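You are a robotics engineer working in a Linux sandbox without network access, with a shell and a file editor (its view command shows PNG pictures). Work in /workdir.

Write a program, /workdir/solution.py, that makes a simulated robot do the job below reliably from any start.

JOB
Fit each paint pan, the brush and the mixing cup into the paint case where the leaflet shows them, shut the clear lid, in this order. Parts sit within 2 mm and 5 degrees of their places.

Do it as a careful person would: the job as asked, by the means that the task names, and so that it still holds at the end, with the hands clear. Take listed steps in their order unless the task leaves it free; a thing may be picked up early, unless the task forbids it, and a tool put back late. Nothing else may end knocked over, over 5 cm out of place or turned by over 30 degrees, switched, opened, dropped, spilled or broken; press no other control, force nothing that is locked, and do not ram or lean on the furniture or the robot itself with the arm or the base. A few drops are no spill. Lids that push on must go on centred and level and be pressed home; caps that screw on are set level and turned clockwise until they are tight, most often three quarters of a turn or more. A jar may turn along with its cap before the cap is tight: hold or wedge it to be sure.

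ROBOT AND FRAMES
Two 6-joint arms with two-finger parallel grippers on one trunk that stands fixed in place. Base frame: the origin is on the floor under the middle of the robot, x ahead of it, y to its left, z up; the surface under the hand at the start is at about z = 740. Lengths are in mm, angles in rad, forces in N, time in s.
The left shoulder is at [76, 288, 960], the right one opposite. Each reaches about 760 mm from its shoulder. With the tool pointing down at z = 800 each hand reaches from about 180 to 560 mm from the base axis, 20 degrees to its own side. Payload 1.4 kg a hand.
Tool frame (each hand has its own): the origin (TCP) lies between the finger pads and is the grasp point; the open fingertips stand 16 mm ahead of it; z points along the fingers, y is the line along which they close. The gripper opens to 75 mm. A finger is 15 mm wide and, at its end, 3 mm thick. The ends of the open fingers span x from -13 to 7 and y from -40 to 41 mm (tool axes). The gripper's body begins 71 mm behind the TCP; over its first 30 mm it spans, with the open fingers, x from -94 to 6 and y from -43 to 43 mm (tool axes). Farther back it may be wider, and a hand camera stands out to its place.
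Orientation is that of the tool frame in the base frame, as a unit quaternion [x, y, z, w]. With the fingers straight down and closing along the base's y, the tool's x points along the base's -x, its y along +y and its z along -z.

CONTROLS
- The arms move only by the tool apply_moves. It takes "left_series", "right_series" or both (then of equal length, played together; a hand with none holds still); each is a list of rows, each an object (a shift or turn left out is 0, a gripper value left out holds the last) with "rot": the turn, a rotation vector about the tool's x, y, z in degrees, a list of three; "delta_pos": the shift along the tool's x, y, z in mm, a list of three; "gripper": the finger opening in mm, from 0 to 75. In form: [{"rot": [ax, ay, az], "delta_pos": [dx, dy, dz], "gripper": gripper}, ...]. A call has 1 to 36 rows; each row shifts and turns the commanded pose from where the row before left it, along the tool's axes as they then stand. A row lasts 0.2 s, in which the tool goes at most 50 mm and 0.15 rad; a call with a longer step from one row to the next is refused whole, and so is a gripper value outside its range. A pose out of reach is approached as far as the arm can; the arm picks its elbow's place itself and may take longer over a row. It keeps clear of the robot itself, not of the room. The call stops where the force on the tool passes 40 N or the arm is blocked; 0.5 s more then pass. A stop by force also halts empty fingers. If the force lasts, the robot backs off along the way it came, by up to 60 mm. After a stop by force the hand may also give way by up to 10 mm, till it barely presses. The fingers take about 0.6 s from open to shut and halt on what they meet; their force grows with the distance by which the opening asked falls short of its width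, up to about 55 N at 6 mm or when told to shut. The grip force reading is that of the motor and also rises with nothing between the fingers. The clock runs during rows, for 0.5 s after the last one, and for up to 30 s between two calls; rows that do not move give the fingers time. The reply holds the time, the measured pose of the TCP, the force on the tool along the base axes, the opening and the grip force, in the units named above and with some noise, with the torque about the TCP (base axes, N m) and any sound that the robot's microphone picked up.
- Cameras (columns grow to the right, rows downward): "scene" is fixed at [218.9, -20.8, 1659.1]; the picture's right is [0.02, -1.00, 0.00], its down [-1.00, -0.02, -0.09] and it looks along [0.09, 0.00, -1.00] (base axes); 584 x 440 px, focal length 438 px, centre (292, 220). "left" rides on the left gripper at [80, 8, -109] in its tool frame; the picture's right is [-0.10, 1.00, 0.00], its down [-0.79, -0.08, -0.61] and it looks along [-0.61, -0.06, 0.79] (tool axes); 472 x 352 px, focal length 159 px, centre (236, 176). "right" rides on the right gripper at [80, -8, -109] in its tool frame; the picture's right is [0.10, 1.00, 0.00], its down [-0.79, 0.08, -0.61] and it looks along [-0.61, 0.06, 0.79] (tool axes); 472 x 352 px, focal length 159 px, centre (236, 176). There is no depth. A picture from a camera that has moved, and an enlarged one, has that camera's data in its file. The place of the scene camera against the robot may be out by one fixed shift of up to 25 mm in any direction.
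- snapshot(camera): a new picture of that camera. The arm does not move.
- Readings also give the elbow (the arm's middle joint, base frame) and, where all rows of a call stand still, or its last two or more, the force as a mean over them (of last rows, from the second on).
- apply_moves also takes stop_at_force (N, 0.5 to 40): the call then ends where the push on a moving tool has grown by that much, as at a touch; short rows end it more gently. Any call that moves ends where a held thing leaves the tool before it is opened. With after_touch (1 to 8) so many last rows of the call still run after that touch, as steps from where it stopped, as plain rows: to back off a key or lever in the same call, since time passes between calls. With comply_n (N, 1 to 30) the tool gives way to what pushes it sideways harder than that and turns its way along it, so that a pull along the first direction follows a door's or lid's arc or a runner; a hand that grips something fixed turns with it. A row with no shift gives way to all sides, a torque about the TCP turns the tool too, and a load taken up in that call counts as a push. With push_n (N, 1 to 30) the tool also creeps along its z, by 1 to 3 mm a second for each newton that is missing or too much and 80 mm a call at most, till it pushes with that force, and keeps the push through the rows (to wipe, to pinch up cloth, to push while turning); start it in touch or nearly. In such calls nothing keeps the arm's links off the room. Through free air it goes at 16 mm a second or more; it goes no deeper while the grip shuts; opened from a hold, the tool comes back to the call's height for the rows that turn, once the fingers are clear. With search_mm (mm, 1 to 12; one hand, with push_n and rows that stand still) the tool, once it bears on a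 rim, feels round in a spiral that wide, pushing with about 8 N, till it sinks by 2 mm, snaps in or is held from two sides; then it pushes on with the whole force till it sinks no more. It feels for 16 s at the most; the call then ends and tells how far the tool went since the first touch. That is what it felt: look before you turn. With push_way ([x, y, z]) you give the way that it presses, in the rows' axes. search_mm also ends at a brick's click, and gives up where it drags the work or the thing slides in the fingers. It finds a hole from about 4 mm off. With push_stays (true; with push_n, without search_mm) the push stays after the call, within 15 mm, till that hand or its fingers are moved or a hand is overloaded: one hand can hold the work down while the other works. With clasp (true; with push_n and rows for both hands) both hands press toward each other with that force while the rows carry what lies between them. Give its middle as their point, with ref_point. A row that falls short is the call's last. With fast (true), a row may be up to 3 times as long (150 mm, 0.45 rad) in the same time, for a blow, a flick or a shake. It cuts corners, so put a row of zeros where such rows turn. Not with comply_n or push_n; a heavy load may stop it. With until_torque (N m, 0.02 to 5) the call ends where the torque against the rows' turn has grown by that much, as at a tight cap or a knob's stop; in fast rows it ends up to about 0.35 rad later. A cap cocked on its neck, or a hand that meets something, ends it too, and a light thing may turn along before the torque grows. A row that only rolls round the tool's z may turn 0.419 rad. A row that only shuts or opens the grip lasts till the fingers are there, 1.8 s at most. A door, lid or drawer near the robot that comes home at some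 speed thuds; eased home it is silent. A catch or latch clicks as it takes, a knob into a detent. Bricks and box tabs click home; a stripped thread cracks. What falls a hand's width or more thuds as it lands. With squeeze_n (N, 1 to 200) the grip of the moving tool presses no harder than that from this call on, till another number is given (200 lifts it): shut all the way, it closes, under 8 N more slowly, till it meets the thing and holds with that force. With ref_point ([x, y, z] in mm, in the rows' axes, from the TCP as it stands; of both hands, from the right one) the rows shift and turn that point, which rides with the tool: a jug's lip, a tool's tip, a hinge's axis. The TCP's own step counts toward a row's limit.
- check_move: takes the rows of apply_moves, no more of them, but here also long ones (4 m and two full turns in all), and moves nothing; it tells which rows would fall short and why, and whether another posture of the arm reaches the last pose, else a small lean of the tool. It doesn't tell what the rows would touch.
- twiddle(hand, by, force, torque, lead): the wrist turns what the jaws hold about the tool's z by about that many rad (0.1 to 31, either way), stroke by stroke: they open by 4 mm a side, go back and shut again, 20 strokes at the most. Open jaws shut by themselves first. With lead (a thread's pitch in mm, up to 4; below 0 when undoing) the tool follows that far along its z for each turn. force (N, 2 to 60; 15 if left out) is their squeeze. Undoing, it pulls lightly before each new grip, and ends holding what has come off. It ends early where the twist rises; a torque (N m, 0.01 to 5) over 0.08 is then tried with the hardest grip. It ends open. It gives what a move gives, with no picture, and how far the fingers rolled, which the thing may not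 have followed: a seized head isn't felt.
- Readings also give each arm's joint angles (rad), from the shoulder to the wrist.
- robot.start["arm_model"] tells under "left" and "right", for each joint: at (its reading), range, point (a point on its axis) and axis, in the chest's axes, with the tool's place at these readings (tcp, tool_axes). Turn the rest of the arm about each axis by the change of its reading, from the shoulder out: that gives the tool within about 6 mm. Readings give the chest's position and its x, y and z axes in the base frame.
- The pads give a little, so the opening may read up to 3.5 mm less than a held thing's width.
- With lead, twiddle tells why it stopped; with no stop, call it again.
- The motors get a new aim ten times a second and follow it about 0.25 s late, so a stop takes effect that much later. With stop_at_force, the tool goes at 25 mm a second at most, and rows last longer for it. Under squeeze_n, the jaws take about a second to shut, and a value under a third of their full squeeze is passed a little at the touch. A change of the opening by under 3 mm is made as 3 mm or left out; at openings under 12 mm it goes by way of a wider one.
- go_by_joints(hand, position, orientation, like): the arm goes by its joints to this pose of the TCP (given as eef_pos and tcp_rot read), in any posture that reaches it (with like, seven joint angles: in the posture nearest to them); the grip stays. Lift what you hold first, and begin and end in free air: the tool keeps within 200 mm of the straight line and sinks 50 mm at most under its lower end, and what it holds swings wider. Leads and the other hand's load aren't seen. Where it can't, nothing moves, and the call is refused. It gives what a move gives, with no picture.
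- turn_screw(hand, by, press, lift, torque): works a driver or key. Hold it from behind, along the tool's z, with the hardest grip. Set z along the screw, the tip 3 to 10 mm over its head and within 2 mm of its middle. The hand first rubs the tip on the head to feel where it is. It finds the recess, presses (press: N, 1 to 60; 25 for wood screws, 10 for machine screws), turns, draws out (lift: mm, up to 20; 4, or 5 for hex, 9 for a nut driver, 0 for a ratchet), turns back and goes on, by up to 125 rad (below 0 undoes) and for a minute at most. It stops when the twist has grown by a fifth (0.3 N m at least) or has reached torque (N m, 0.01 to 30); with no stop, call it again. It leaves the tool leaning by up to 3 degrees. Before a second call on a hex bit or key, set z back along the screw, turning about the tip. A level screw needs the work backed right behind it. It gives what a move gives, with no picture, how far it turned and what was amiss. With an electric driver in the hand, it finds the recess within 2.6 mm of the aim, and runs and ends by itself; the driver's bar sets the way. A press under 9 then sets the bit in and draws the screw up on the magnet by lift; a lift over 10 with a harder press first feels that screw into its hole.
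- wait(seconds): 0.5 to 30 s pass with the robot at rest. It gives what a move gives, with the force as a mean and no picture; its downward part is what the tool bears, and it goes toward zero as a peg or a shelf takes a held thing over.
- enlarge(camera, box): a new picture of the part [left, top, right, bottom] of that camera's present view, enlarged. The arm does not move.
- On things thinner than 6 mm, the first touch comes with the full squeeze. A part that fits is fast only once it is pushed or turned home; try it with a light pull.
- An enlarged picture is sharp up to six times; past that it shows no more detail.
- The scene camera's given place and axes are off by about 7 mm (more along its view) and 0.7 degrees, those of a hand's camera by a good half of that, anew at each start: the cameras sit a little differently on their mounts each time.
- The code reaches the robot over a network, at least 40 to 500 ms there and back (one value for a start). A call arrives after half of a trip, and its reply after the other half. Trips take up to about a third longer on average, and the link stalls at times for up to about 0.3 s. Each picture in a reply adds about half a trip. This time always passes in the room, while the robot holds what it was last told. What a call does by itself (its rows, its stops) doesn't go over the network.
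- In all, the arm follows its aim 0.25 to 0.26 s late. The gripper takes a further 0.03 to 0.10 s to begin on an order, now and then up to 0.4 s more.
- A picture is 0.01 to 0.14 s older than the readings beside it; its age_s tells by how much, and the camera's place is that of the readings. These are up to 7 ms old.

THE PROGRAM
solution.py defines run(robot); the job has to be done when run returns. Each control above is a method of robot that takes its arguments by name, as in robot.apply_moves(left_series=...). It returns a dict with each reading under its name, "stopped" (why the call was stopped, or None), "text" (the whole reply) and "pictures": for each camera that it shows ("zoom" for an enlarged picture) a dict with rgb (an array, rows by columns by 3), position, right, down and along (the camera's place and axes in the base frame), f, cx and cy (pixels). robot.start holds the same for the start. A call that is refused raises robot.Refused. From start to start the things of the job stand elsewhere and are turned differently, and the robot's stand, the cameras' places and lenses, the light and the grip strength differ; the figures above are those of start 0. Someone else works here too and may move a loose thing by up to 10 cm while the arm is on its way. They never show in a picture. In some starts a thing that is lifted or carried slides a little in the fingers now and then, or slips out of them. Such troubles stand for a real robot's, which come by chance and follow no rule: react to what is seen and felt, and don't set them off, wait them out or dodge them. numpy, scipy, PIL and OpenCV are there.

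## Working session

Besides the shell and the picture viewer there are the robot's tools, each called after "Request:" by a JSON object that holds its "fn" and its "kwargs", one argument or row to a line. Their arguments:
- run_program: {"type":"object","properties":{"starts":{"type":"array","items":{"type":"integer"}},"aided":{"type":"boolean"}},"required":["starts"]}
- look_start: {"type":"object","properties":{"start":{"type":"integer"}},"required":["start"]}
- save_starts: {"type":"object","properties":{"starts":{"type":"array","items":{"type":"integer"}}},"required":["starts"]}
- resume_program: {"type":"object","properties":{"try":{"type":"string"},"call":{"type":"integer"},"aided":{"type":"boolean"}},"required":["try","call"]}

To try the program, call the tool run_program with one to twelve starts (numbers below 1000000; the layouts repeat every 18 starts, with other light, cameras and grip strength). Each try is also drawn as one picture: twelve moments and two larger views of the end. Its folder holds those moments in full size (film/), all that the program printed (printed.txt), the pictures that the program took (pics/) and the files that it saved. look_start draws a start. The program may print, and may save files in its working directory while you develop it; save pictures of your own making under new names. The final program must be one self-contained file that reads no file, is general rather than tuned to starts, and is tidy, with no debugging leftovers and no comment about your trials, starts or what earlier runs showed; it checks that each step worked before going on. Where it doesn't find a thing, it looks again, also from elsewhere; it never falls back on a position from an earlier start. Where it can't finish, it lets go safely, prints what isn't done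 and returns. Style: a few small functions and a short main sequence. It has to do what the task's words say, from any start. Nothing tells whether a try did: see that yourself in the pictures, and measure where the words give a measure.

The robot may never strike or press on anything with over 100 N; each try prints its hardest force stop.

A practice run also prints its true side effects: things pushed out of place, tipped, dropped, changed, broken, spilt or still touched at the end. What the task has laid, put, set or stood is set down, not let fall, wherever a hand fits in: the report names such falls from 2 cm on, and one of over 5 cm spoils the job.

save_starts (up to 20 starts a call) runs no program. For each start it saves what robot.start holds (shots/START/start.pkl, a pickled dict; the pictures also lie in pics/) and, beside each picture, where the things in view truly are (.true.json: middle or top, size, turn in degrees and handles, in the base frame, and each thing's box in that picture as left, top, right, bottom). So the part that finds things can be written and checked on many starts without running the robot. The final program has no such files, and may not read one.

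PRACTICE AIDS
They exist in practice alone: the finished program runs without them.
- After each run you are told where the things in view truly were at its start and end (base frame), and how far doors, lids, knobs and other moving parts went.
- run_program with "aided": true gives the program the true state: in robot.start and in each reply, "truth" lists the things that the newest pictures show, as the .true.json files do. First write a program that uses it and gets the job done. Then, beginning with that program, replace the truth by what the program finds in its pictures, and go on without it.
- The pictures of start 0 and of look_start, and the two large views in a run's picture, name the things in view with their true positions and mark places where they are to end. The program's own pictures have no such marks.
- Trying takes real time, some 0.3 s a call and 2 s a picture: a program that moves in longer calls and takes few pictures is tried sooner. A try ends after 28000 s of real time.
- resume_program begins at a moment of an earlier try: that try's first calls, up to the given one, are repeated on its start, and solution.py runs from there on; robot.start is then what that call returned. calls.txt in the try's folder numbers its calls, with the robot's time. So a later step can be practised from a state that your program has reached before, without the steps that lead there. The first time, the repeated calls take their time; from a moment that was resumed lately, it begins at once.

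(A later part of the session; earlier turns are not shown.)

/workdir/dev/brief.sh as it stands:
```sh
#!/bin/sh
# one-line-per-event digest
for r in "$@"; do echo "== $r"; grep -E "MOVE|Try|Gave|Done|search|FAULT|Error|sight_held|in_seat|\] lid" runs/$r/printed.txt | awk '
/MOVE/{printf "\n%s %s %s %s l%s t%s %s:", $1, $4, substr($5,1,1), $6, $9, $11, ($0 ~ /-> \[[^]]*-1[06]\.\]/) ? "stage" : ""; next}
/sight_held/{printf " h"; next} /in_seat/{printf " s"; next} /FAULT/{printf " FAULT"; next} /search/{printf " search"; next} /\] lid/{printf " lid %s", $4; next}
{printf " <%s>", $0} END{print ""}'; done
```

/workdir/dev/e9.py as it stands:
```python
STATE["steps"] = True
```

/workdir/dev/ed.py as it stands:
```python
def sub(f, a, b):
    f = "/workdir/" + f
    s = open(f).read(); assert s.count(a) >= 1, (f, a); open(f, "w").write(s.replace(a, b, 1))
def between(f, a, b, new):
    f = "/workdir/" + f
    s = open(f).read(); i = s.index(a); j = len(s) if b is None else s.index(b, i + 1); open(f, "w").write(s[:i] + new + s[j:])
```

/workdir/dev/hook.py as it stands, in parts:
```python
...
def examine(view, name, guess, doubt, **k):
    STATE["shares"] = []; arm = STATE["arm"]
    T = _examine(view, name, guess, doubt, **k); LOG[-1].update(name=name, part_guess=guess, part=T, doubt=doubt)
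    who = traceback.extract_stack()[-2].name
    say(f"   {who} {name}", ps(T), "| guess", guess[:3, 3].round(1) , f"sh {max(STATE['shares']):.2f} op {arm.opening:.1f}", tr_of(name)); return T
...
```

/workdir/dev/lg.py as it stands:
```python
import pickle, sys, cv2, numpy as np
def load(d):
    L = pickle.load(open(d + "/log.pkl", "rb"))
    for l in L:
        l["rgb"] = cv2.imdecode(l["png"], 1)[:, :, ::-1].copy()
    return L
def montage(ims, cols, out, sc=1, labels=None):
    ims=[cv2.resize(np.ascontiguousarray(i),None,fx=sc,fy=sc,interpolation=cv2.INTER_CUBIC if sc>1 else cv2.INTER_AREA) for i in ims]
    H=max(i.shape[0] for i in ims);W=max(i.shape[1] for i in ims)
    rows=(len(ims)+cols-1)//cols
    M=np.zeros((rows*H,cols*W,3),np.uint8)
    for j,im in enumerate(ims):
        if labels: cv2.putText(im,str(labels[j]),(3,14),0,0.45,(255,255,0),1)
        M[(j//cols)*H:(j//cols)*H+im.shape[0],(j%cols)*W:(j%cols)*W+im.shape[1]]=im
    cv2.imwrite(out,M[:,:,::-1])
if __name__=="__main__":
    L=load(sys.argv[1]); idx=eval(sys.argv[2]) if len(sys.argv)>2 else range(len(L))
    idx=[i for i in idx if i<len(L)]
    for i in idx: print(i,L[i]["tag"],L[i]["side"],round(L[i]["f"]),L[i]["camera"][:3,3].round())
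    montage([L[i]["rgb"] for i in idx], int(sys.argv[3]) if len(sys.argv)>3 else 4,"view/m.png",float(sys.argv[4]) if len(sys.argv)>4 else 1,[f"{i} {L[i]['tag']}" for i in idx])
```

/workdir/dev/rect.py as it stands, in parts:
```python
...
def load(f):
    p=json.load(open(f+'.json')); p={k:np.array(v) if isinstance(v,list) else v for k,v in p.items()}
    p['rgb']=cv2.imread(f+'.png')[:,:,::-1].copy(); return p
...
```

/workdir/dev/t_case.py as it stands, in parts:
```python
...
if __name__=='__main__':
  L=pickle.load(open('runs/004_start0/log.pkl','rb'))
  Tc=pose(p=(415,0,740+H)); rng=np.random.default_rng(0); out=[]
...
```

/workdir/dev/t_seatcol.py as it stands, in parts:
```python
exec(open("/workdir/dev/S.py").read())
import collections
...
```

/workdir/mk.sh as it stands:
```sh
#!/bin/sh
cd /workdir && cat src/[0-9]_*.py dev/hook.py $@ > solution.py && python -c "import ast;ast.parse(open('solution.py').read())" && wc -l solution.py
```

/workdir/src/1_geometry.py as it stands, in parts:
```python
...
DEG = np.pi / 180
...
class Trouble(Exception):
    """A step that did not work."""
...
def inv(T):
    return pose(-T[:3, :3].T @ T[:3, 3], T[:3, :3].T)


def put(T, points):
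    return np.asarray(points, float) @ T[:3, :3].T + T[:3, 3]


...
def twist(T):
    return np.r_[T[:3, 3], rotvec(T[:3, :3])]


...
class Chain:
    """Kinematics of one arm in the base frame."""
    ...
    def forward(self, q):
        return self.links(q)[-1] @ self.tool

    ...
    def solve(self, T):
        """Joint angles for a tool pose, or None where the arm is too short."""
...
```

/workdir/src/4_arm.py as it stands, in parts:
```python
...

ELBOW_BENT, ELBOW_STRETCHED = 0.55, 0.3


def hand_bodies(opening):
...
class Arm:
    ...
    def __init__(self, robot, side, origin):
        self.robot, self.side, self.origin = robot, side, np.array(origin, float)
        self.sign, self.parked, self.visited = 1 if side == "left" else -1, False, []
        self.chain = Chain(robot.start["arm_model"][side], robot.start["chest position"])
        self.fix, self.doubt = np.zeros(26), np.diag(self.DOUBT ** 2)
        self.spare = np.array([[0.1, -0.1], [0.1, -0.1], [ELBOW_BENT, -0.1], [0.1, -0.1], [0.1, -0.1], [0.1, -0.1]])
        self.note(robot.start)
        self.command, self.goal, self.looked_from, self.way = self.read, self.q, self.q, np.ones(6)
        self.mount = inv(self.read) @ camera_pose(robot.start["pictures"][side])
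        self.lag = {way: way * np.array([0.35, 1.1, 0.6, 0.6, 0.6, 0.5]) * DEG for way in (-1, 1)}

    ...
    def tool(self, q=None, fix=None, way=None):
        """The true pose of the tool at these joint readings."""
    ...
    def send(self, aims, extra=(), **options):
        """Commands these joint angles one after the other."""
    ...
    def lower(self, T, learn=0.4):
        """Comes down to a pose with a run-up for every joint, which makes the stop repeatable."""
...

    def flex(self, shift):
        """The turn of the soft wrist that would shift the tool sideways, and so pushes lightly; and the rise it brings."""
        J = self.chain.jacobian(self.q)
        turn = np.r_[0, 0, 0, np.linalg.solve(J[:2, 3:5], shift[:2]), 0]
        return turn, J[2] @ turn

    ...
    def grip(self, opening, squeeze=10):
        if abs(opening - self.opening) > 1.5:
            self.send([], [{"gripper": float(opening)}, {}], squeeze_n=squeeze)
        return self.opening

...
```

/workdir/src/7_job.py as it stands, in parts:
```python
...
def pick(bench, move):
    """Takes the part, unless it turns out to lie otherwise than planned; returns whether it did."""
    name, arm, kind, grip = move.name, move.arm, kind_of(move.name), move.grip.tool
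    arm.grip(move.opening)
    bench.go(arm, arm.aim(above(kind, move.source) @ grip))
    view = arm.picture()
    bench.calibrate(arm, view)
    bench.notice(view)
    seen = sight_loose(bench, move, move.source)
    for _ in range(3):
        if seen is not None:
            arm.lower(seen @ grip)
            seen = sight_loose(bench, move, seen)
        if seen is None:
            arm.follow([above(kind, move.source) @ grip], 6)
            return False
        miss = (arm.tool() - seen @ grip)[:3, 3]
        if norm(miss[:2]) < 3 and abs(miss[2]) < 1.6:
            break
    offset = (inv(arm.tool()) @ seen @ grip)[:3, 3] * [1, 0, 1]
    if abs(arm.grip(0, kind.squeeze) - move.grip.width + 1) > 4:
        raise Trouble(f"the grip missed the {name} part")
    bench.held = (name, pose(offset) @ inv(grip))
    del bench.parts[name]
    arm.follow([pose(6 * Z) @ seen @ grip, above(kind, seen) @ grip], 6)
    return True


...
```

```bash
cd /workdir && dev/brief.sh 024_start19 024_start21 024_start23 024_start24 | cut -c1-170
```

```text
== 024_start19

[68s red r w24 l12 t7.5 : h h s
[144s orange l w36 l12 t7.5 : h h s
[200s yellow r w36 l-30 t10.5 stage:
[227s yellow r w36 l-22 t7.5 stage:
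[263s yellow r w36 l12 t7.5 : h h s lid 2.1
[350s green l w24 l22 t7.5 stage: lid 129.2
[460s green l w36 l12 t7.5 : h h s
[517s blue l w36 l12 t7.5 : h h s
[562s purple r w36 l0 t7.5 : h h s
[631s brown l w36 l22 t7.5 : h h s
[691s black r w36 l-12 t7.5 : h h h h s
[775s brush r w12 l0 t-4 : h h s
[827s cup r w32 l0 t7.5 : h h s s s s s s s s s s s s lid 2.0 lid 3.2 lid -0.4 <Done: all parts are in their places and the lid is shut.>
== 024_start21

[83s red r w36 l42 t7.5 stage:
[140s red l w36 l0 t7.5 : h h h h s
[212s orange l w36 l22 t7.5 : h h s
[276s yellow l w36 l0 t7.5 : h h s
[338s green l w36 l0 t7.5 :
[362s green l w36 l0 t7.5 : h h s
[420s blue l w36 l0 t7.5 : h h s
[481s purple r w36 l0 t7.5 stage:
[524s purple l w36 l0 t7.5 : h h s
[585s brown l w36 l0 t7.5 : h h s
[639s black l w36 l22 t7.5 : search
[670s black l w36 l12 t7.5 : h h s
[720s brush r w12 l0 t-4 stage:
[762s brush l w12 l0 t-4 : h h s
[821s cup r w32 l0 t7.5 : h h s s s s s s s s s s s s s lid 2.1 lid -0.4 <Done: all parts are in their places and the lid is shut.>
== 024_start23

[78s red l w24 l22 t7.5 : h h s
[136s orange l w36 l0 t7.5 : h h s
[183s yellow r w36 l0 t7.5 stage:
[236s yellow l w36 l12 t7.5 : h h h h h h h h h h h h <Trying again: the yellow part would not go in.>
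[415s yellow l w36 l12 t7.5 : h h s lid 2.1
[502s green r w24 l42 t7.5 stage:
[566s purple r w24 l30 t7.5 stage: lid 129.3
[665s green r w36 l22 t7.5 : h h s
[720s blue l w36 l12 t7.5 : h h h h s
[792s purple r w36 l12 t7.5 : h h s
[839s brown r w36 l12 t7.5 : h h s
[896s black r w36 l30 t7.5 : h h s s
[943s brush l w12 l12 t-4 stage:
[990s brush l w12 l0 t-4 : h h h h s
[1068s cup r w32 l0 t7.5 : h h s s s s s s s s s s s s lid 2.1 lid -0.5 <Done: all parts are in their places and the lid is shut.>
== 024_start24
 search
[202s red l w24 l12 t7.5 :
[222s red l w24 l30 t7.5 : h h h h h h h h h h h h <Trying again: the red part would not go in.>
[387s red l w24 l36 t7.5 stage:
[423s red l w36 l0 t7.5 : h h s
[472s orange l w36 l0 t7.5 : h h s
[531s yellow r w36 l42 t7.5 stage:
[584s yellow l w36 l0 t7.5 : h h s
[636s green l w36 l0 t7.5 : h h s
[679s blue l w36 l0 t7.5 : h h s
[736s purple r w36 l12 t7.5 stage:
[783s purple l w36 l22 t7.5 : h h s
[847s brown l w36 l12 t7.5 : h h s
[924s black l w36 l22 t7.5 : h h s
[994s brush l w12 l22 t-4 : h h s s
[1044s brush l w12 l0 t-4 : h h s
[1088s cup r w32 l12 t7.5 : h h h h h h s s s s s s s s s s s s s s s s s s s s s s s s s s s s lid 2.0 lid -0.6 <Done: all parts are in their places and the lid is shut.
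```

```bash
cd /workdir && awk '/MOVE yellow/{n++} n==2' runs/024_start23/printed.txt | grep -E "MOVE|sight_held|cal|lower|Try" | cut -c1-150 | head -32; echo; awk '/MOVE red/{n++} n==2' runs/024_start24/printed.txt | grep -E "MOVE|sight_held|cal|lower|Try" | cut -c1-150 | head -32
```

```text
[236s #32] MOVE yellow left w36 o52 lean 12 tip 7.5 [-120. -120.  -16.] -> [20. 42. -6.] -90
[257s #34]        lower want [-123.4 -119.1    9.1] got [-122.7 -119.1    9.3] F [-0.4, 1.1, 3.5]
[275s #37]    sight_held yellow [19.3 39.9 19.6] yaw -90.8 tilt [-5.6  8.8] | guess [19.6 39.9 14.9] sh 1.00 op 35.5 
[278s #37]        lower want [22.8 40.4  2. ] got [23.7 40.9  2. ] yaw -90.4 tilt [-6.5  9.7] F [0.9, 0.4, 3.4]
[288s #38]    sight_held yellow [23.  43.   0.4] yaw -90.0 tilt [-2.4  1.5] | guess [23.  43.   0.4] sh 0.93 op 35.5 
[293s #40]    sight_held yellow [20.  38.4 14.2] yaw -90.4 tilt [-5.8 10.3] | guess [20.  38.4 14.1] sh 0.95 op 35.5 
[296s #40]        lower want [22.8 40.4  2. ] got [22.9 40.2  0.8] yaw -90.8 tilt [-6.8  9.7] F [1.3, 0.5, 2.7]
[306s #41]    sight_held yellow [23.1 43.   0.5] yaw -89.7 tilt [-2.2  1.1] | guess [23.2 42.9  0.5] sh 0.93 op 35.5 
[311s #43]    sight_held yellow [20.2 38.  15.6] yaw -91.2 tilt [-6.1 10.5] | guess [19.9 38.2 15.6] sh 1.00 op 35.5 
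[315s #43]        lower want [22.8 40.4  2.1] got [23.  40.3  2.7] yaw -90.6 tilt [-6.6  9.9] F [1.9, -0.4, 4.1]
[326s #44]    sight_held yellow [21.5 40.7  0.4] yaw -89.9 tilt [-2.  2.] | guess [21.7 40.6  0.5] sh 0.97 op 35.5 
[331s #46]    sight_held yellow [20.7 38.5 17.4] yaw -91.2 tilt [-6.2 10.4] | guess [20.7 38.3 17.3] sh 1.00 op 35.5 
[334s #46]        lower want [22.8 40.4  2. ] got [23.1 39.9  1. ] yaw -90.8 tilt [-6.7 10. ] F [1.5, -0.5, 3.7]
[345s #47]    sight_held yellow [23.  43.   0.6] yaw -90.0 tilt [-1.8  1.6] | guess [23.  43.   0.6] sh 0.90 op 35.5 
[350s #49]    sight_held yellow [21.6 37.3 17.1] yaw -90.4 tilt [-6.3 10.3] | guess [21.5 37.4 17.1] sh 1.00 op 35.5 
[354s #49]        lower want [22.8 40.4  2.1] got [23.1 40.3  1. ] yaw -90.4 tilt [-6.3  9.7] F [2.0, -0.4, 4.2]
[364s #50]    sight_held yellow [23.  42.6  0.5] yaw -89.7 tilt [-2.   1.5] | guess [23.1 42.6  0.5] sh 0.94 op 35.5 
[369s #52]    sight_held yellow [20.3 38.9 17.8] yaw -90.3 tilt [-6.1 10.3] | guess [20.2 38.9 17.7] sh 1.00 op 35.5 
[373s #52]        lower want [22.8 40.4  2. ] got [22.9 40.   0.9] yaw -90.7 tilt [-6.7 10. ] F [1.3, 0.1, 2.3]
[384s #53]    sight_held yellow [22.9 43.2  0.6] yaw -89.9 tilt [-2.4  1.3] | guess [22.9 43.1  0.6] sh 0.97 op 35.5 
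Trying again: the yellow part would not go in.

[222s #32] MOVE red left w24 o40 lean 30 tip 7.5 [-167. -325.  -16.] -> [20. 98. -6.] -90
[231s #34]        lower want [-178.8 -312.8   13.5] got [-179.  -313.5   14.4] F [-0.1, 1.4, 2.6]
[235s #35]        lower want [-178.7 -314.2   16.3] got [-178.5 -315.4   17.6] F [1.1, -0.8, 2.6]
[247s #38]    sight_held red [25.  94.4 25.3] yaw -90.0 tilt [-6.8 -8.8] | guess [22.7 96.7 18.1] sh 1.00 op 23.5 
[252s #38]        lower want [22.8 99.6  3. ] got [ 22.  100.2  -0.1] yaw -89.3 tilt [-6.3 -9.8] F [0.8, 0.8, 3.2]
[261s #39]    sight_held red [ 22.4 100.7  -0.8] yaw -90.2 tilt [-2.1 -2.8] | guess [ 22.4 100.5  -0.8] sh 1.00 op 23.5 
[266s #41]    sight_held red [ 23.1 101.7  18.7] yaw -89.2 tilt [ -6.2 -10. ] | guess [ 23.1 101.7  18.6] sh 1.00 op 23.5 
[270s #41]        lower want [22.8 99.6  2.9] got [ 22.8 100.2   2.3] yaw -89.3 tilt [-6.6 -9.9] F [1.9, 0.2, 3.0]
[280s #42]    sight_held red [ 22.8 100.5  -0.8] yaw -90.5 tilt [-2.5 -3.4] | guess [ 22.8 100.5  -0.8] sh 1.00 op 23.5 
[285s #44]    sight_held red [ 21.8 100.2  17.9] yaw -89.5 tilt [ -6.3 -10. ] | guess [ 21.8 100.2  18. ] sh 1.00 op 23.5 
[289s #44]        lower want [22.8 99.6  3. ] got [23.1 98.7  2.9] yaw -89.4 tilt [-6.9 -9.8] F [1.6, -0.2, 2.7]
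[300s #45]    sight_held red [23.1 98.6 -0. ] yaw -90.4 tilt [-2.7 -2.4] | guess [23.  98.6 -0.1] sh 1.00 op 23.5 
[305s #47]    sight_held red [22.9 99.5 20.5] yaw -89.3 tilt [-6.6 -9.9] | guess [23.  99.5 20.6] sh 1.00 op 23.5 
[309s #47]        lower want [22.8 99.6  3. ] got [21.6 99.5  3. ] yaw -89.4 tilt [ -6.6 -10. ] F [-0.7, 0.7, 3.6]
[320s #48]    sight_held red [22.1 99.4  0. ] yaw -90.4 tilt [-2.5 -2.7] | guess [22.1 99.3 -0.1] sh 1.00 op 23.5 
[324s #50]    sight_held red [ 23.9 100.6  21.8] yaw -89.1 tilt [-6.7 -9.8] | guess [ 24.1 100.6  21.9] sh 1.00 op 23.5 
[329s #50]        lower want [22.8 99.6  3. ] got [ 21.9 100.    3.3] yaw -89.2 tilt [-6.7 -9.9] F [0.4, -0.2, 3.0]
[339s #51]    sight_held red [22.2 97.9 -0.1] yaw -90.8 tilt [-2.7 -2.4] | guess [22.1 97.8 -0.2] sh 1.00 op 23.5 
[344s #53]    sight_held red [ 23.9 100.8  22.4] yaw -89.1 tilt [-6.7 -9.9] | guess [ 24.  100.7  22.6] sh 1.00 op 23.5 
[348s #53]        lower want [22.8 99.6  3. ] got [22.7 99.9  3.4] yaw -89.3 tilt [-6.9 -9.9] F [0.5, 0.8, 4.1]
[359s #54]    sight_held red [ 22.4 100.5  -0.7] yaw -90.4 tilt [-2.6 -3.3] | guess [ 22.4 100.5  -0.8] sh 1.00 op 23.5 
Trying again: the red part would not go in.
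```

```bash
cd /workdir && awk '/MOVE yellow/{n++} n==2' runs/024_start23/printed.txt | cut -c1-160 | head -20; echo ...;  awk '/MOVE yellow/{n++} n==3' runs/024_start23/printed.txt | cut -c1-160 | head -14; echo; awk '/MOVE red/{n++} n==2' runs/024_start24/printed.txt | cut -c1-160 | head -22
```

```text
[236s #32] MOVE yellow left w36 o52 lean 12 tip 7.5 [-120. -120.  -16.] -> [20. 42. -6.] -90
[253s #34]    sight_loose yellow [-120.3 -119.1  -15.5] yaw -0.1 tilt [1.2 0.2] | guess [-119.9 -120.1  -16. ] sh 1.00 op 52.6 
[257s #34]        lower want [-123.4 -119.1    9.1] got [-122.7 -119.1    9.3] F [-0.4, 1.1, 3.5]
[257s #35]    sight_loose yellow [-119.9 -120.7  -14.2] yaw 0.0 tilt [1.2 0.3] | guess [-120.1 -119.1  -15.5] sh 1.00 op 52.6 
[275s #37]    sight_held yellow [19.3 39.9 19.6] yaw -90.8 tilt [-5.6  8.8] | guess [19.6 39.9 14.9] sh 1.00 op 35.5 
[278s #37]        lower want [22.8 40.4  2. ] got [23.7 40.9  2. ] yaw -90.4 tilt [-6.5  9.7] F [0.9, 0.4, 3.4]
[280s #37]        slide_in want [10.9 40.3  0.4] got [21.2 41.4  0.6] yaw -90.5 tilt [-6.1  9.7] F [3.5, -0.6, 3.1]
[282s #37]        slide_in want [14.4 53.5 -1.1] got [22.2 43.3  0.5] yaw -90.4 tilt [-6.6  8.9] F [1.8, -0.2, 2.7]
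[284s #37]        slide_in want [14.4 49.  -7.9] got [21.9 42.  -0.2] yaw -90.4 tilt [-6.5  9.1] F [2.5, 0.0, 5.1]
[288s #37]        slide_in want [17.7 44.4 -8.9] got [22.2 42.2 -0.2] yaw -90.1 tilt [-2.3  2.3] F [-9.0, 6.2, 2.6]
[288s #38]    sight_held yellow [23.  43.   0.4] yaw -90.0 tilt [-2.4  1.5] | guess [23.  43.   0.4] sh 0.93 op 35.5 
[293s #40]    sight_held yellow [20.  38.4 14.2] yaw -90.4 tilt [-5.8 10.3] | guess [20.  38.4 14.1] sh 0.95 op 35.5 
[296s #40]        lower want [22.8 40.4  2. ] got [22.9 40.2  0.8] yaw -90.8 tilt [-6.8  9.7] F [1.3, 0.5, 2.7]
[299s #40]        slide_in want [ 7.4 40.2  0.2] got [22.  39.8  0.6] yaw -90.8 tilt [-6.5  9.9] F [1.0, -0.1, 1.7]
[301s #40]        slide_in want [11.8 57.4 -1.7] got [21.7 44.3  0.1] yaw -90.5 tilt [-6.8  8.3] F [-4.0, 1.9, 1.7]
[303s #40]        slide_in want [11.8 51.6 -8.5] got [22.6 42.5 -0.1] yaw -90.6 tilt [-7.   8.7] F [-2.5, 2.1, 5.0]
[306s #40]        slide_in want [17.  45.1 -8.9] got [22.6 42.5 -0.2] yaw -89.9 tilt [-2.1  2.1] F [-8.9, 6.8, 3.6]
[306s #41]    sight_held yellow [23.1 43.   0.5] yaw -89.7 tilt [-2.2  1.1] | guess [23.2 42.9  0.5] sh 0.93 op 35.5 
[311s #43]    sight_held yellow [20.2 38.  15.6] yaw -91.2 tilt [-6.1 10.5] | guess [19.9 38.2 15.6] sh 1.00 op 35.5 
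[315s #43]        lower want [22.8 40.4  2.1] got [23.  40.3  2.7] yaw -90.6 tilt [-6.6  9.9] F [1.9, -0.4, 4.1]
...
[415s #54] MOVE yellow left w36 o52 lean 12 tip 7.5 [-120. -122.  -16.] -> [20. 42. -6.] -90
[417s #56]    sight_loose yellow [-119.2 -123.8  -14.5] yaw -0.4 tilt [1.1 0.1] | guess [-120.1 -122.3  -16. ] sh 1.00 op 52.6 
[421s #56]        lower want [-122.4 -123.7   10.1] got [-121.6 -124.2   11.6] F [1.4, -0.5, 2.6]
[421s #57]    sight_loose yellow [-119.4 -124.2  -14.2] yaw -0.6 tilt [1.2 0.4] | guess [-119.1 -123.7  -14.5] sh 1.00 op 52.6 
[440s #59]    sight_held yellow [18.3 39.4 18.8] yaw -90.7 tilt [-5.6  9.5] | guess [18.4 39.3 15.7] sh 0.94 op 35.5 
[443s #59]        lower want [22.8 40.4  2. ] got [22.2 41.4  2. ] yaw -90.5 tilt [-6.7  9.6] F [1.2, 0.3, 2.5]
[445s #59]        slide_in want [10.7 40.2  0.5] got [18.8 40.1  0.6] yaw -90.7 tilt [-5.9 10.1] F [2.8, -0.5, 2.5]
[447s #59]        slide_in want [14.2 53.7 -1. ] got [19.6 43.8 -0.1] yaw -90.5 tilt [-6.4  8.8] F [-1.5, 0.7, 1.4]
[448s #59]        slide_in want [14.2 49.2 -7.8] got [19.5 42.1 -1.9] yaw -90.7 tilt [-6.4  9.1] F [1.2, -1.6, 4.9]
[452s #59]        slide_in want [17.5 44.6 -9. ] got [19.7 42.6 -4.3] yaw -90.1 tilt [-1.9  2.4] F [-10.3, 5.9, 2.0]
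[452s #60]    sight_held yellow [19.9 42.7 -3.9] yaw -90.0 tilt [-1.9  1.4] | guess [19.9 42.6 -3.9] sh 0.94 op 35.5 
[458s #61]    in_seat yellow [20.3 43.  -6.6] yaw 89.7 tilt [-0.  -1.3] | guess [20.  42.  -6.5] sh 1.00 op 44.5 
[462s #61]   route 2 [array([52., 27., 95.]), array([90., -0., 93.])] 0.3s
[502s #65] lid 2.1 []

[222s #32] MOVE red left w24 o40 lean 30 tip 7.5 [-167. -325.  -16.] -> [20. 98. -6.] -90
[226s #34]    sight_loose red [-171.8 -316.6  -11.3] yaw -117.4 tilt [0.5 0.6] | guess [-166.6 -325.   -16. ] sh 1.00 op 39.0 
[231s #34]        lower want [-178.8 -312.8   13.5] got [-179.  -313.5   14.4] F [-0.1, 1.4, 2.6]
[231s #35]    sight_loose red [-171.7 -318.1   -8.6] yaw -117.5 tilt [0.2 1. ] | guess [-171.7 -316.5  -11.3] sh 1.00 op 39.0 
[235s #35]        lower want [-178.7 -314.2   16.3] got [-178.5 -315.4   17.6] F [1.1, -0.8, 2.6]
[235s #36]    sight_loose red [-171.9 -317.8   -8.5] yaw -117.4 tilt [0.2 0.8] | guess [-171.6 -317.9   -8.6] sh 1.00 op 39.0 
[247s #38]    sight_held red [25.  94.4 25.3] yaw -90.0 tilt [-6.8 -8.8] | guess [22.7 96.7 18.1] sh 1.00 op 23.5 
[252s #38]        lower want [22.8 99.6  3. ] got [ 22.  100.2  -0.1] yaw -89.3 tilt [-6.3 -9.8] F [0.8, 0.8, 3.2]
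[254s #38]        slide_in want [10.6 99.3 -2.8] got [20.9 97.9 -0.8] yaw -89.7 tilt [-6.1 -9.5] F [0.4, 1.6, 1.6]
[256s #38]        slide_in want [13.6 85.9 -3.3] got [21.3 96.7 -0.7] yaw -89.9 tilt [-6.2 -9.1] F [-0.7, 1.3, 5.0]
[258s #38]        slide_in want [ 13.8  90.4 -11. ] got [21.2 97.2 -1.3] yaw -89.8 tilt [-6.2 -9.3] F [0.0, 1.2, 6.7]
[261s #38]        slide_in want [ 16.   94.1 -10.3] got [20.5 98.6 -2.2] yaw -90.3 tilt [-2.1 -2.9] F [-8.9, 2.7, 6.8]
[261s #39]    sight_held red [ 22.4 100.7  -0.8] yaw -90.2 tilt [-2.1 -2.8] | guess [ 22.4 100.5  -0.8] sh 1.00 op 23.5 
[266s #41]    sight_held red [ 23.1 101.7  18.7] yaw -89.2 tilt [ -6.2 -10. ] | guess [ 23.1 101.7  18.6] sh 1.00 op 23.5 
[270s #41]        lower want [22.8 99.6  2.9] got [ 22.8 100.2   2.3] yaw -89.3 tilt [-6.6 -9.9] F [1.9, 0.2, 3.0]
[272s #41]        slide_in want [ 6.9 99.3 -4.5] got [21.3 99.3  0.9] yaw -89.5 tilt [-6.3 -9.7] F [0.6, 1.4, 2.1]
[275s #41]        slide_in want [10.6 81.6 -5. ] got [21.9 98.1  0.3] yaw -89.9 tilt [-6.3 -8.9] F [-2.4, 2.8, 5.6]
[277s #41]        slide_in want [ 11.1  87.7 -12.6] got [21.8 98.5 -0. ] yaw -89.8 tilt [-6.2 -9.1] F [-1.3, 2.6, 7.5]
[280s #41]        slide_in want [ 16.1  92.9 -10. ] got [ 22.1 100.   -1.5] yaw -90.4 tilt [-2.5 -3.5] F [-7.5, 1.4, 6.5]
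[280s #42]    sight_held red [ 22.8 100.5  -0.8] yaw -90.5 tilt [-2.5 -3.4] | guess [ 22.8 100.5  -0.8] sh 1.00 op 23.5 
[285s #44]    sight_held red [ 21.8 100.2  17.9] yaw -89.5 tilt [ -6.3 -10. ] | guess [ 21.8 100.2  18. ] sh 1.00 op 23.5 
[289s #44]        lower want [22.8 99.6  3. ] got [23.1 98.7  2.9] yaw -89.4 tilt [-6.9 -9.8] F [1.6, -0.2, 2.7]
```

```bash
cd /workdir && cat dev/S.py; cat > /tmp/st.py <<'EOF'
import sys,pickle,glob
exec(open('dev/S.py').read())
import numpy as np
np.set_printoptions(precision=1,suppress=True,linewidth=200)
for run in sorted(glob.glob('runs/02[34]_*'))+sorted(glob.glob('runs/01[789]_*')):
    try: L=pickle.load(open(run+'/log.pkl','rb'))
    except Exception as e: print(run,e); continue
    out=[];cur=None
    for l in L:
        if 'sight_loose' in l['tag']: cur=None; last=l
        if 'sight_held' in l['tag'] and l.get('part') is not None and l['name']!='brush':
            if cur is None:
                tips=put(inv(l['part'])@l['tool'],[[-7,0,16],[6.5,0,16]])[:,2].min()
                tg=put(inv(l['part_guess'])@l['tool'],[[-7,0,16],[6.5,0,16]])[:,2].min()
                cur=[l['side'][0],tips,tg,0]; out.append(cur)
            cur[3]+=1
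    print(run[5:], ' '.join(f"{s}{t:.1f}/{g:.1f}{'' if n<=2 else '('+str((n+1)//2)+')'}" for s,t,g,n in out))
EOF
python /tmp/st.py
```

```text
import glob, sys, pickle, json
import numpy as np
src = "".join(open(f).read() for f in sorted(glob.glob("/workdir/src/[0-9]_*.py")))
exec(compile(src, "src", "exec"))
sys.path.insert(0, "/workdir/dev")
from lg import load, montage
np.set_printoptions(precision=2, suppress=True, linewidth=200)
def mkview(l):
    v = View(dict(rgb=l["rgb"], f=l["f"], cx=l["cx"], cy=l["cy"]), l["camera"].copy())
    tool = l["camera"] @ inv(l["guess"]) @ l["tool"]
    v.free = v.without([put(tool, b) for b in hand_bodies(l["opening"])])
    v.raw = l["rgb"]; v.hand = tool
    return v
def draw(v, pts, im=None, col=(0, 255, 0), sc=2):
    if im is None: im = cv2.resize(v.raw, None, fx=sc, fy=sc, interpolation=cv2.INTER_CUBIC)
    for u in v.pixels(pts):
        u = (u + 0.5) * sc - 0.5
        if abs(u).max() < 5000: cv2.circle(im, (int(u[0] * 16), int(u[1] * 16)), 12, col, -1, cv2.LINE_AA, 4)
    return im
def rect(v, T, xs, ys, z, s=0.25, g=10):
    gx, gy = np.meshgrid(np.arange(*xs, s), np.arange(*ys, s), indexing="ij")
    r = sample(v.raw, v.pixels(put(T, np.stack([gx, gy, z + 0 * gx], -1))))
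    if g:
        for x in range(xs[0], xs[1], g): r[int((x - xs[0]) / s), ::4] = (255, 0, 255)
        for y in range(ys[0], ys[1], g): r[::4, int((y - ys[0]) / s)] = (255, 0, 255)
    return r
def alltruth(s):
    out = {}
    for c in ("scene", "left", "right"):
        tr = json.load(open(f"/workdir/shots/{s}/pics/000_{c}.true.json"))
        tr = tr if isinstance(tr, list) else [v for v in tr.values() if isinstance(v, list)][0]
        for t in tr: out[t["name"]] = t
    c = out["paint case"]["centre"]; o = np.array([c[0], c[1], 756.])
    P = {}
    for n, t in out.items():
        if "yaw" in t: P[n.replace(" paint pan", "").replace("paint ", "").replace("mixing ", "")] = pose([t["centre"][0] - o[0], t["centre"][1] - o[1], -16], rot(Z * t["yaw"] * DEG))
    return o, P
def scene(s):
    st = pickle.load(open(f"/workdir/shots/{s}/start.pkl", "rb")); p = st["pictures"]["scene"]
    o, P = alltruth(s)
    v = View(p, pose(-o) @ camera_pose(p)); v.raw = p["rgb"]
    T, _ = find_case(v, spread(25, 15, 2, 2), v.free); v.camera = inv(T) @ v.camera
    return v, o, P
def startview(s, cam):
    st = pickle.load(open(f"/workdir/shots/{s}/start.pkl", "rb")); p = st["pictures"][cam]
    o, P = alltruth(s)
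    v = View(p, pose(-o) @ camera_pose(p)); v.raw = p["rgb"]
    if cam != "scene":
        tool = pose(-o) @ pose(st[cam + "_eef_pos"], Rotation.from_quat(st[cam + "_tcp_rot"]).as_matrix())
        v.free = v.without([put(tool, b) for b in hand_bodies(75)])
    T, _ = find_case(v, spread(25, 15, 2.5, 3), v.free); v.camera = inv(T) @ v.camera
    return v, o, P
def startviews():
    import os
    f = "/workdir/dev/sv.pkl"
    if not os.path.exists(f):
        out = []
        for s in range(18):
            for cam in ("scene", "left", "right"):
                v, o, P = startview(s, cam)
                out.append((s, cam, v.raw, v.f, v.centre, v.camera, v.free.astype("u1"), o, P))
        pickle.dump(out, open(f, "wb"))
    for s, cam, raw, f, c, T, free, o, P in pickle.load(open(f, "rb")):
        v = View(dict(rgb=raw, f=f, cx=c[0] + .5, cy=c[1] + .5), T); v.raw = raw; v.free = free.astype("f4")
        yield s, cam, v, o, P
class Rb:
    class Refused(Exception): pass
LEAF = {3: (141, 90, 0), 5: (170, 0, 0), 7: (150, 92, 0), 13: (172, 0, 0), 16: (167, -22, 0), 17: (110, 92, -4)}
def fakebench(s):
    rb = Rb(); rb.start = pickle.load(open(f"/workdir/shots/{s}/start.pkl", "rb"))
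    o, P = alltruth(s)
    g = globals(); fo = g["find_origin"]; g["find_origin"] = lambda r: o
    b = Bench(rb); g["find_origin"] = fo
    b.leaflet = P["leaflet"] @ pose(R=rot(Z * np.pi / 2)) @ pose([-99.5, 0, 0]) if "leaflet" in P else pose([*LEAF[s][:2], -16], rot(Z * LEAF[s][2] * DEG))
    b.parts = {n: lying(kind_of(n), P[n][:3, 3], heading(P[n])) for n in PARTS if n in P}
    b.seats = {**dict(zip(PAINTS, POCKETS)), "brush": BRUSH_SEAT, "cup": CUP_SEAT}
    return b
def next_move(bench, name):
    here = holds(bench, name, bench.parts[name])
    there = holds(bench, name, bench.seats[name], True)
    return here and (pair(name, here, best_of(there)) or detour(bench, name, here) or pair(name, here, there))
def show(b, m):
    G = m.source @ m.grip.tool
    room = b.room([m.name])
    direct = norm(m.target[:3, 3] - b.seats[m.name][:3, 3]) < 1
    return f"{m.name}:{m.arm.side[0]} w{m.grip.width}{'h' if m.grip.tip[2] > 8 else ''} o{m.opening} l{m.grip.lean} g{room.hand_gap(G, m.opening):.0f}" + ("" if direct else f" STAGE{m.target[:2, 3].round()}")
023_start17 l6.7/8.5 l7.2/6.1 l12.9/7.7 l6.4/7.2(2) l5.0/6.6 l6.0/6.5 l7.9/8.8(2) l9.1/9.5 l10.5/10.5 l9.4/9.9
023_start8 l7.5/10.3 l6.3/7.3 l4.6/6.0 l6.4/6.7 l4.6/7.1 l8.7/8.7 l6.9/8.3 l5.4/6.5 r7.1/7.5
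024_start19 r8.6/7.2 l7.0/8.9 r5.4/7.3 l6.9/8.0 l5.5/6.0 r6.1/6.8 l9.6/7.2 r6.3/8.6(2) r4.8/6.1
024_start21 l5.3/6.4(2) l7.6/10.0 l5.7/6.9 l5.5/6.9 l4.5/6.0 l6.3/7.2 l6.6/6.9 l8.3/7.6 r5.4/6.5
024_start23 l8.8/9.2 l4.2/6.4 l1.8/6.5(6) l5.7/8.9 r4.9/6.3 l8.0/8.9(2) r6.5/8.8 r5.1/6.8 r6.1/9.3 r7.2/8.1
024_start24 l1.9/9.0(6) l6.5/7.4 l8.4/7.3 l5.4/6.8 l4.9/6.7 l7.4/7.3 l4.0/6.7 l7.3/6.8 l7.6/8.8 r5.3/8.5(3)
017_start2 l6.2/6.8 l5.6/6.0 l5.6/6.4 l5.6/7.0 l8.0/8.2 l5.7/7.6 l7.5/7.9 l7.0/8.2 r7.7/7.7
017_start4 l8.6/8.1 l6.2/7.3 l5.1/8.6 l5.8/6.8 l5.8/6.3 r6.8/8.0 l7.0/7.1 l6.4/6.9 r6.3/7.2
018_start0 l5.8/7.6 l5.3/8.1 r6.5/7.4(6) r5.6/6.4 l4.9/6.4 l5.3/6.9 l6.2/6.9 l5.8/7.0 r7.6/8.1(2) r5.4/7.9
runs/018_start17 [Errno 2] No such file or directory: 'runs/018_start17/log.pkl'
019_start10 l5.4/8.3 l6.5/8.3 l5.4/8.0 l7.2/6.8 l6.4/6.8 r6.8/8.1 r7.0/7.9 l6.3/6.9(2) r4.6/9.2
runs/019_start17 [Errno 2] No such file or directory: 'runs/019_start17/log.pkl'
```

```bash
cd /workdir && cat > /tmp/st2.py <<'EOF'
import sys,pickle,glob
exec(open('dev/S.py').read())
np.set_printoptions(precision=1,suppress=True,linewidth=200)
st=pickle.load(open('shots/0/start.pkl','rb'))
ch={s:Chain(st['arm_model'][s],st['chest position']) for s in('left','right')}
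for run in sorted(glob.glob('runs/024_start2[34]'))+['runs/019_start10']:
    L=pickle.load(open(run+'/log.pkl','rb')); S=pickle.load(open(run+'/sends.pkl','rb'))
    cur=None
    for i,l in enumerate(L):
        if 'sight_loose' in l['tag']: cur=None; last=l; li=i
        if 'sight_held' in l['tag'] and l.get('part') is not None and l['name']!='brush' and cur is None:
            cur=1
            nxt=[s for s in S if s['t']>last['t']+0.1][0]
            c=ch[l['side']]
            d=(c.forward(nxt['q0'])-c.forward(last['q']))[:3,3]
            dd=twist(inv(l['part_guess'])@l['part'])*[1,1,1,57,57,57]
            cam0=(inv(last['part'])@last['camera'])[:3,3]; cam1=(inv(l['part'])@l['camera'])[:3,3]
            print(run[9:],li,i,l['name'],l['side'][0],'closing moved',d,'held-guess',dd,'cam in part',cam0,cam1-cam0, 'camfix', (last['camera']-last['guess'])[:3,3])
EOF
python /tmp/st2.py
```

```text
start23 14 16 red l closing moved [ 0.1 -0.1 -0.8] held-guess [-0.4  1.2  0.5  0.3 -0.4 -0. ] cam in part [  -5.9 -119.1   96.9] [ 1.6 -0.6 -0.2] camfix [0. 0. 0.]
start23 21 23 orange l closing moved [-1.9  0.1 -1.7] held-guess [ 0.9  0.3  2.1  0.5  0.6 -0.2] cam in part [-81.4   4.8 128. ] [ 0.3  1.1 -1.2] camfix [0. 0. 0.]
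start23 34 36 yellow l closing moved [-0.8  1.  -4.5] held-guess [ 0.8  0.2  4.6 -0.7  0.5 -0.1] cam in part [-103.5    5.9  109.7] [ 0.2 -2.2 -3.2] camfix [0. 0. 0.]
start23 56 58 yellow l closing moved [-0.1  0.9 -3.1] held-guess [ 0.4  0.2  3.2 -0.6  0.  -0.1] cam in part [-102.5    4.5  112.7] [ 1.  -0.6 -1.4] camfix [0. 0. 0.]
start23 82 84 green r closing moved [-0.4 -0.3 -1.5] held-guess [ 0.2 -0.5  1.4  0.1  0.   0.2] cam in part [-117.1   -9.2   95.1] [-0.4  1.3 -1.5] camfix [0. 0. 0.]
start23 89 91 blue l closing moved [-0.3 -0.1 -1. ] held-guess [ 0.6  0.1  0.8 -0.2  0.6 -0.1] cam in part [-104.3    5.9  112.4] [ 0.3 -1.1 -0. ] camfix [0. 0. 0.]
start23 99 101 purple r closing moved [-1.8 -0.6 -2.5] held-guess [ 1.4 -0.3  2.3 -0.1  0.7  0.2] cam in part [-101.3  -10.2  113.4] [-1.9  1.6 -2.2] camfix [0. 0. 0.]
start23 106 108 brown r closing moved [ 0.1 -0.8 -2. ] held-guess [-0.  -0.2  1.7  0.2  0.8  0.4] cam in part [-100.2   -9.2  112.2] [-0.3  1.4 -1.9] camfix [0. 0. 0.]
start23 113 115 black r closing moved [-0.7 -1.1 -3.2] held-guess [ 1.7 -0.4  3.2 -0.2 -0.2  0.4] cam in part [-126.8  -10.3   81.9] [-1.6  2.1 -3.1] camfix [0. 0. 0.]
start23 137 139 cup r closing moved [-0.6 -0.1 -1. ] held-guess [ 0.6 -0.2  0.7 -1.1 -1.3 -0. ] cam in part [-74.8  -6.7 132.7] [ 0.5 -4.6 -0.6] camfix [0. 0. 0.]
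start24 35 37 red l closing moved [-1.2  1.1 -7.2] held-guess [ 1.1  3.1  7.1  0.3 -1.   0. ] cam in part [  -7.3 -133.7   78.2] [-1.5 -2.2 -5.9] camfix [0. 0. 0.]
start24 62 64 red l closing moved [-0.2  0.4 -0.9] held-guess [ 0.3  0.1  0.7 -0.2  1.1 -0.1] cam in part [-86.    9.2 130.1] [ 0.2 -0.3 -0.5] camfix [0. 0. 0.]
start24 70 72 orange l closing moved [-1.1  0.1 -1.9] held-guess [ 0.5 -0.3 -1.1  0.5  0.2  0.6] cam in part [-84.9   9.  130.7] [1.  2.4 2. ] camfix [0. 0. 0.]
start24 82 84 yellow l closing moved [-1.   0.1 -1.5] held-guess [ 0.6 -0.2  1.3 -0.4  0.9  0.5] cam in part [-84.9   8.6 130. ] [ 0.2  0.8 -0.8] camfix [0. 0. 0.]
start24 89 91 green l closing moved [-0.5  0.4 -1.6] held-guess [ 0.2 -0.2  1.5 -0.4  2.   0.2] cam in part [-89.8   7.6 128. ] [ 0.1  1.3 -0.9] camfix [0. 0. 0.]
start24 96 98 blue l closing moved [-0.  -0.2 -0.3] held-guess [-0.6 -0.6 -0.1 -0.4  0.5  0.4] cam in part [-83.4  11.4 131.2] [ 0.7 -2.2  0. ] camfix [0. 0. 0.]
start24 109 111 purple l closing moved [-0.1  0.  -2.8] held-guess [ 0.1 -0.7  2.7 -1.1  0.8 -0.1] cam in part [-125.6    9.2   92. ] [-0.1 -1.4 -2.7] camfix [0. 0. 0.]
start24 118 120 brown l closing moved [-0.4 -0.  -0.4] held-guess [-0.3 -0.6 -0.4 -0.3 -0.9  0.6] cam in part [-108.6    8.8  111.7] [3.5 1.4 3.2] camfix [0. 0. 0.]
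start24 127 129 black l closing moved [-0.8 -0.  -1.2] held-guess [ 0.7 -0.5  1.2  0.1  0.2  0. ] cam in part [-123.1    8.9   95.7] [-1.   1.  -1.8] camfix [0. 0. 0.]
start24 152 154 cup r closing moved [-0.9 -0.8 -3. ] held-guess [ 1.6  0.5  3.4 -1.2 -1.4  0. ] cam in part [-100.9   -8.6  115.1] [-0.3 -2.3 -1.8] camfix [0. 0. 0.]
start10 14 16 red l closing moved [-0.6  0.8 -2.7] held-guess [ 0.9  0.6  2.8 -0.4  0.6 -0.6] cam in part [-75.7  10.  130.4] [-0.5 -2.3 -2.5] camfix [0. 0. 0.]
start10 21 23 orange l closing moved [-0.7 -0.4 -1.4] held-guess [ 0.7  0.7  1.7  0.3  0.7 -0.8] cam in part [-75.   13.6 130.6] [-0.5 -4.6 -1.3] camfix [0. 0. 0.]
start10 29 31 yellow l closing moved [ 0.2  0.1 -1.7] held-guess [-0.2  0.7  2.5 -0.7  0.9 -0.6] cam in part [-100.8    9.8  112.7] [ 0.5 -2.6 -1.9] camfix [0. 0. 0.]
start10 38 40 green l closing moved [-1.3  0.3 -1.2] held-guess [ 0.8  0.7 -0.6  0.3 -1.6 -0.4] cam in part [-76.9  10.1 128.7] [ 5.3 -0.7  4.2] camfix [0. 0. 0.]
start10 45 47 blue l closing moved [ 0.1  0.5 -0.2] held-guess [ 0.2  0.5  0.4 -0.1  0.4 -0.7] cam in part [-75.9  10.2 129.9] [-0.2 -2.1 -0.5] camfix [0. 0. 0.]
start10 53 55 purple r closing moved [-0.7 -0.1 -1.8] held-guess [ 1.   1.2  1.2 -0.7  0.4 -0.2] cam in part [-122.3   -9.4   93.1] [-1.1 -2.2 -1.1] camfix [0. 0. 0.]
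start10 60 62 brown r closing moved [-0.  -0.5 -0.7] held-guess [ 0.4  1.4  0.8  0.2  0.4 -0. ] cam in part [-104.6   -9.2  112.3] [-1.  -0.5 -1.3] camfix [0. 0. 0.]
start10 67 69 black l closing moved [-0.5 -0.4 -0.7] held-guess [-0.9  0.5  0.5  0.4  1.4 -0.6] cam in part [-115.6    8.9   94. ] [ 0.2 -0.2 -1.1] camfix [0. 0. 0.]
start10 90 92 cup r closing moved [-2.2 -0.7 -5. ] held-guess [ 0.5  1.   4.7 -0.4 -0.1 -0. ] cam in part [-76.1  -8.5 133.1] [-2.2 -2.3 -6.1] camfix [0. 0. 0.]
```

```bash
cd /workdir && cat > /tmp/st3.py <<'EOF'
import sys,pickle,glob
exec(open('dev/S.py').read())
np.set_printoptions(precision=2,suppress=True,linewidth=200)
st=pickle.load(open('shots/0/start.pkl','rb'))
ch={s:Chain(st['arm_model'][s],st['chest position']) for s in('left','right')}
for run in sorted(glob.glob('runs/024_start2[34]')):
    L=pickle.load(open(run+'/log.pkl','rb')); S=pickle.load(open(run+'/sends.pkl','rb'))
    cur=None
    for i,l in enumerate(L):
        if 'sight_loose' in l['tag']: cur=None; last=l; li=i
        if 'sight_held' in l['tag'] and l.get('part') is not None and l['name']!='brush' and cur is None:
            cur=1
            k=[j for j,s in enumerate(S) if s['t']>last['t']+0.1][0]; nxt,prv=S[k],S[k-1]
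            c=ch[l['side']]
            d=(c.forward(nxt['q0'])-c.forward(last['q']))[2,3]
            print(run[14:],l['name'][:4],l['side'][0],f'{d:.1f} dq',(nxt['q0']-prv['q'])/DEG,'cmd-q',(prv['cmd']-prv['q'])/DEG,'goal-q',((prv['goal']-prv['q'])/DEG)[1:4])
EOF
python /tmp/st3.py; sed -n 92,100p runs/024_start24/calls.txt | cut -c1-200
```

```text
23 red l -0.8 dq [-0.04  0.1   0.   -0.13 -0.09  0.1 ] cmd-q [ 0.32  1.64  0.62 -0.84  0.26  0.51] goal-q [ 0.33 -0.08 -0.1 ]
23 oran l -1.7 dq [ 0.11  0.48  0.04 -0.01  0.1   0.08] cmd-q [ 0.17  1.27  0.34 -0.63  0.4   0.31] goal-q [-0.05 -0.36  0.38]
23 yell l -4.5 dq [ 0.    0.4   0.26 -0.35 -0.03 -0.04] cmd-q [ 0.27  1.4   0.59 -0.78  0.33  0.3 ] goal-q [-0.13  0.31 -0.22]
23 yell l -3.1 dq [ 0.05  0.37 -0.04 -0.06  0.28 -0.09] cmd-q [ 0.43  0.76  1.88 -1.45  0.72  0.18] goal-q [-0.06  0.46 -0.33]
23 gree r -1.5 dq [-0.02  0.2   0.18 -0.36 -0.03 -0.01] cmd-q [ 0.25  1.    0.41 -0.71  0.64  0.37] goal-q [-0.16 -0.1   0.08]
23 blue l -1.0 dq [-0.    0.03  0.2  -0.26  0.    0.22] cmd-q [ 0.36  1.18  0.74 -0.76  0.44  0.5 ] goal-q [ 0.33 -0.47  0.41]
23 purp r -2.5 dq [ 0.02  0.18  0.3  -0.13  0.11  0.02] cmd-q [ 0.39  1.49  0.3  -0.45  0.69  0.48] goal-q [ 0.22 -0.24  0.32]
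23 brow r -2.0 dq [ 0.03  0.02  0.44 -0.48  0.27 -0.04] cmd-q [ 0.47  1.1   0.91 -0.79  0.94  0.52] goal-q [-0.39  0.55 -0.22]
23 blac r -3.2 dq [ 0.    0.15  0.41 -0.32  0.05 -0.05] cmd-q [ 0.3   1.3   1.05 -0.88  0.73  0.31] goal-q [-0.1   0.54 -0.14]
23 cup r -1.0 dq [ 0.01  0.15 -0.    0.03  0.02 -0.  ] cmd-q [-0.02  1.17  0.89 -0.71  0.2   0.08] goal-q [0.08 0.01 0.22]
24 red l -7.2 dq [ 0.03  0.75  0.   -0.2  -0.11  0.14] cmd-q [ 0.31  1.94 -0.22 -0.2   0.64  0.41] goal-q [ 0.43 -0.72  0.8 ]
24 red l -0.9 dq [-0.03  0.13  0.01 -0.04  0.01 -0.01] cmd-q [ 0.01  1.75 -0.1  -0.    0.67  0.04] goal-q [ 0.08 -0.22  0.49]
24 oran l -1.9 dq [-0.03  0.39 -0.03 -0.01  0.03  0.06] cmd-q [-0.    1.65 -0.44  0.22  0.72  0.2 ] goal-q [ 0.04 -0.15  0.29]
24 yell l -1.5 dq [ 0.05  0.01  0.41 -0.45 -0.01  0.03] cmd-q [-0.14  1.18  0.52 -0.47  0.58  0.18] goal-q [-0.53  0.97 -0.36]
24 gree l -1.6 dq [ 0.02  0.21  0.09 -0.19  0.23  0.01] cmd-q [ 0.04  1.88 -0.56  0.12  1.07  0.37] goal-q [ 0.21 -0.38  0.27]
24 blue l -0.3 dq [0.1  0.02 0.   0.01 0.27 0.3 ] cmd-q [ 0.2   1.81 -0.44  0.09  0.97  0.55] goal-q [-0.04 -0.02  0.04]
24 purp l -2.8 dq [ 0.03  0.31  0.03 -0.26  0.09  0.07] cmd-q [-0.1   1.64 -0.13 -0.43  0.53  0.25] goal-q [-0.02 -0.13 -0.09]
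24 brow l -0.4 dq [ 0.12 -0.    0.13 -0.13  0.16  0.11] cmd-q [-0.24  1.07 -0.02 -0.05  0.78  0.09] goal-q [-0.15 -0.09  0.12]
24 blac l -1.2 dq [-0.   -0.04  0.39 -0.35  0.02  0.14] cmd-q [ 0.08  1.76 -0.42 -0.01  0.99  0.44] goal-q [-0.07  0.34 -0.25]
24 cup r -3.0 dq [-0.07  0.42 -0.01 -0.07 -0.01  0.04] cmd-q [ 0.41  1.6   0.29 -0.74  0.78  0.49] goal-q [ 0.13  0.05 -0.  ]
92 269.9 s apply_moves
93 272.4 s apply_moves
94 275.2 s apply_moves
95 277.1 s apply_moves
96 280.0 s apply_moves
97 280.2 s enlarge
98 282.7 s apply_moves
99 284.9 s apply_moves
100 285.1 s snapshot
```

```bash
cd /workdir && cat > /tmp/p.py <<'EOF'
exec(open('dev/ed.py').read())
sub('src/4_arm.py', '''ELBOW_BENT, ELBOW_STRETCHED = 0.55, 0.3
''', '''ELBOW_BENT, ELBOW_STRETCHED = 0.55, 0.3
FRICTION = np.array([0.35, 1.1, 0.6, 0.6, 0.6, 0.5]) * DEG
''')
sub('src/4_arm.py', '''{way: way * np.array([0.35, 1.1, 0.6, 0.6, 0.6, 0.5]) * DEG for way in (-1, 1)}''', '''{way: way * FRICTION for way in (-1, 1)}''')
sub('src/4_arm.py', '''    def flex(self, shift):''', '''    def steady(self):
        """Draws the command back to within the joints' friction, so that they creep no further."""
        self.send([self.chain.solve(self.command) - 0.6 * self.way * FRICTION])

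    def flex(self, shift):''')
sub('src/7_job.py', '''            arm.lower(seen @ grip)
''', '''            arm.lower(seen @ grip)
            arm.steady()
''')
sub('src/7_job.py', '''    offset = (inv(arm.tool()) @ seen @ grip)[:3, 3] * [1, 0, 1]
    if abs(arm.grip(0, kind.squeeze) - move.grip.width + 1) > 4:
        raise Trouble(f"the grip missed the {name} part")
''', '''    if abs(arm.grip(0, kind.squeeze) - move.grip.width + 1) > 4:
        raise Trouble(f"the grip missed the {name} part")
    offset = (inv(arm.tool()) @ seen @ grip)[:3, 3] * [1, 0, 1]
''')
EOF
python /tmp/p.py && ./mk.sh dev/e9.py; grep -n -E "search|leaflet|MOVE red|cal .* True|fingers" runs/024_start24/printed.txt | head -20 | cut -c1-170
```

```text
1582 solution.py
1:[14s #3]   fingers left True [2.72 1.5  1.32]
2:[14s #3]   cal left True [-6.56 23.66 -4.31  0.95  2.03 -1.44]
3:[61s #8]   fingers right True [-2.1  -0.56  2.38]
4:[61s #8]   cal right True [-7.59 22.83  6.99  4.97 -1.29 -5.02]
5:[99s #12] leaflet [138.3  17.7 -17.7] yaw 1.7 tilt [-0.6  0.2] red orange yellow green blue purple brown black
6:[99s #12] search red [90 60  0]
8:[202s #30] MOVE red left w24 o40 lean 12 tip 7.5 [-179. -230.  -16.] -> [20. 98. -6.] -90
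10:[222s #32] MOVE red left w24 o40 lean 30 tip 7.5 [-167. -325.  -16.] -> [20. 98. -6.] -90
59:[387s #55] MOVE red left w24 o40 lean 36 tip 7.5 [-164. -327.  -16.] -> [-90.  60. -16.] -90
63:[423s #59] MOVE red left w36 o52 lean 0 tip 7.5 [-92.  59. -16.] -> [20. 98. -6.] -90
227:[1136s #156]   cal right True [ 0.16  4.9   3.12  0.17 -0.32  0.47]
245:[1216s #166]   cal right True [ 1.76  5.1  -0.59  0.46 -0.42  0.36]
```

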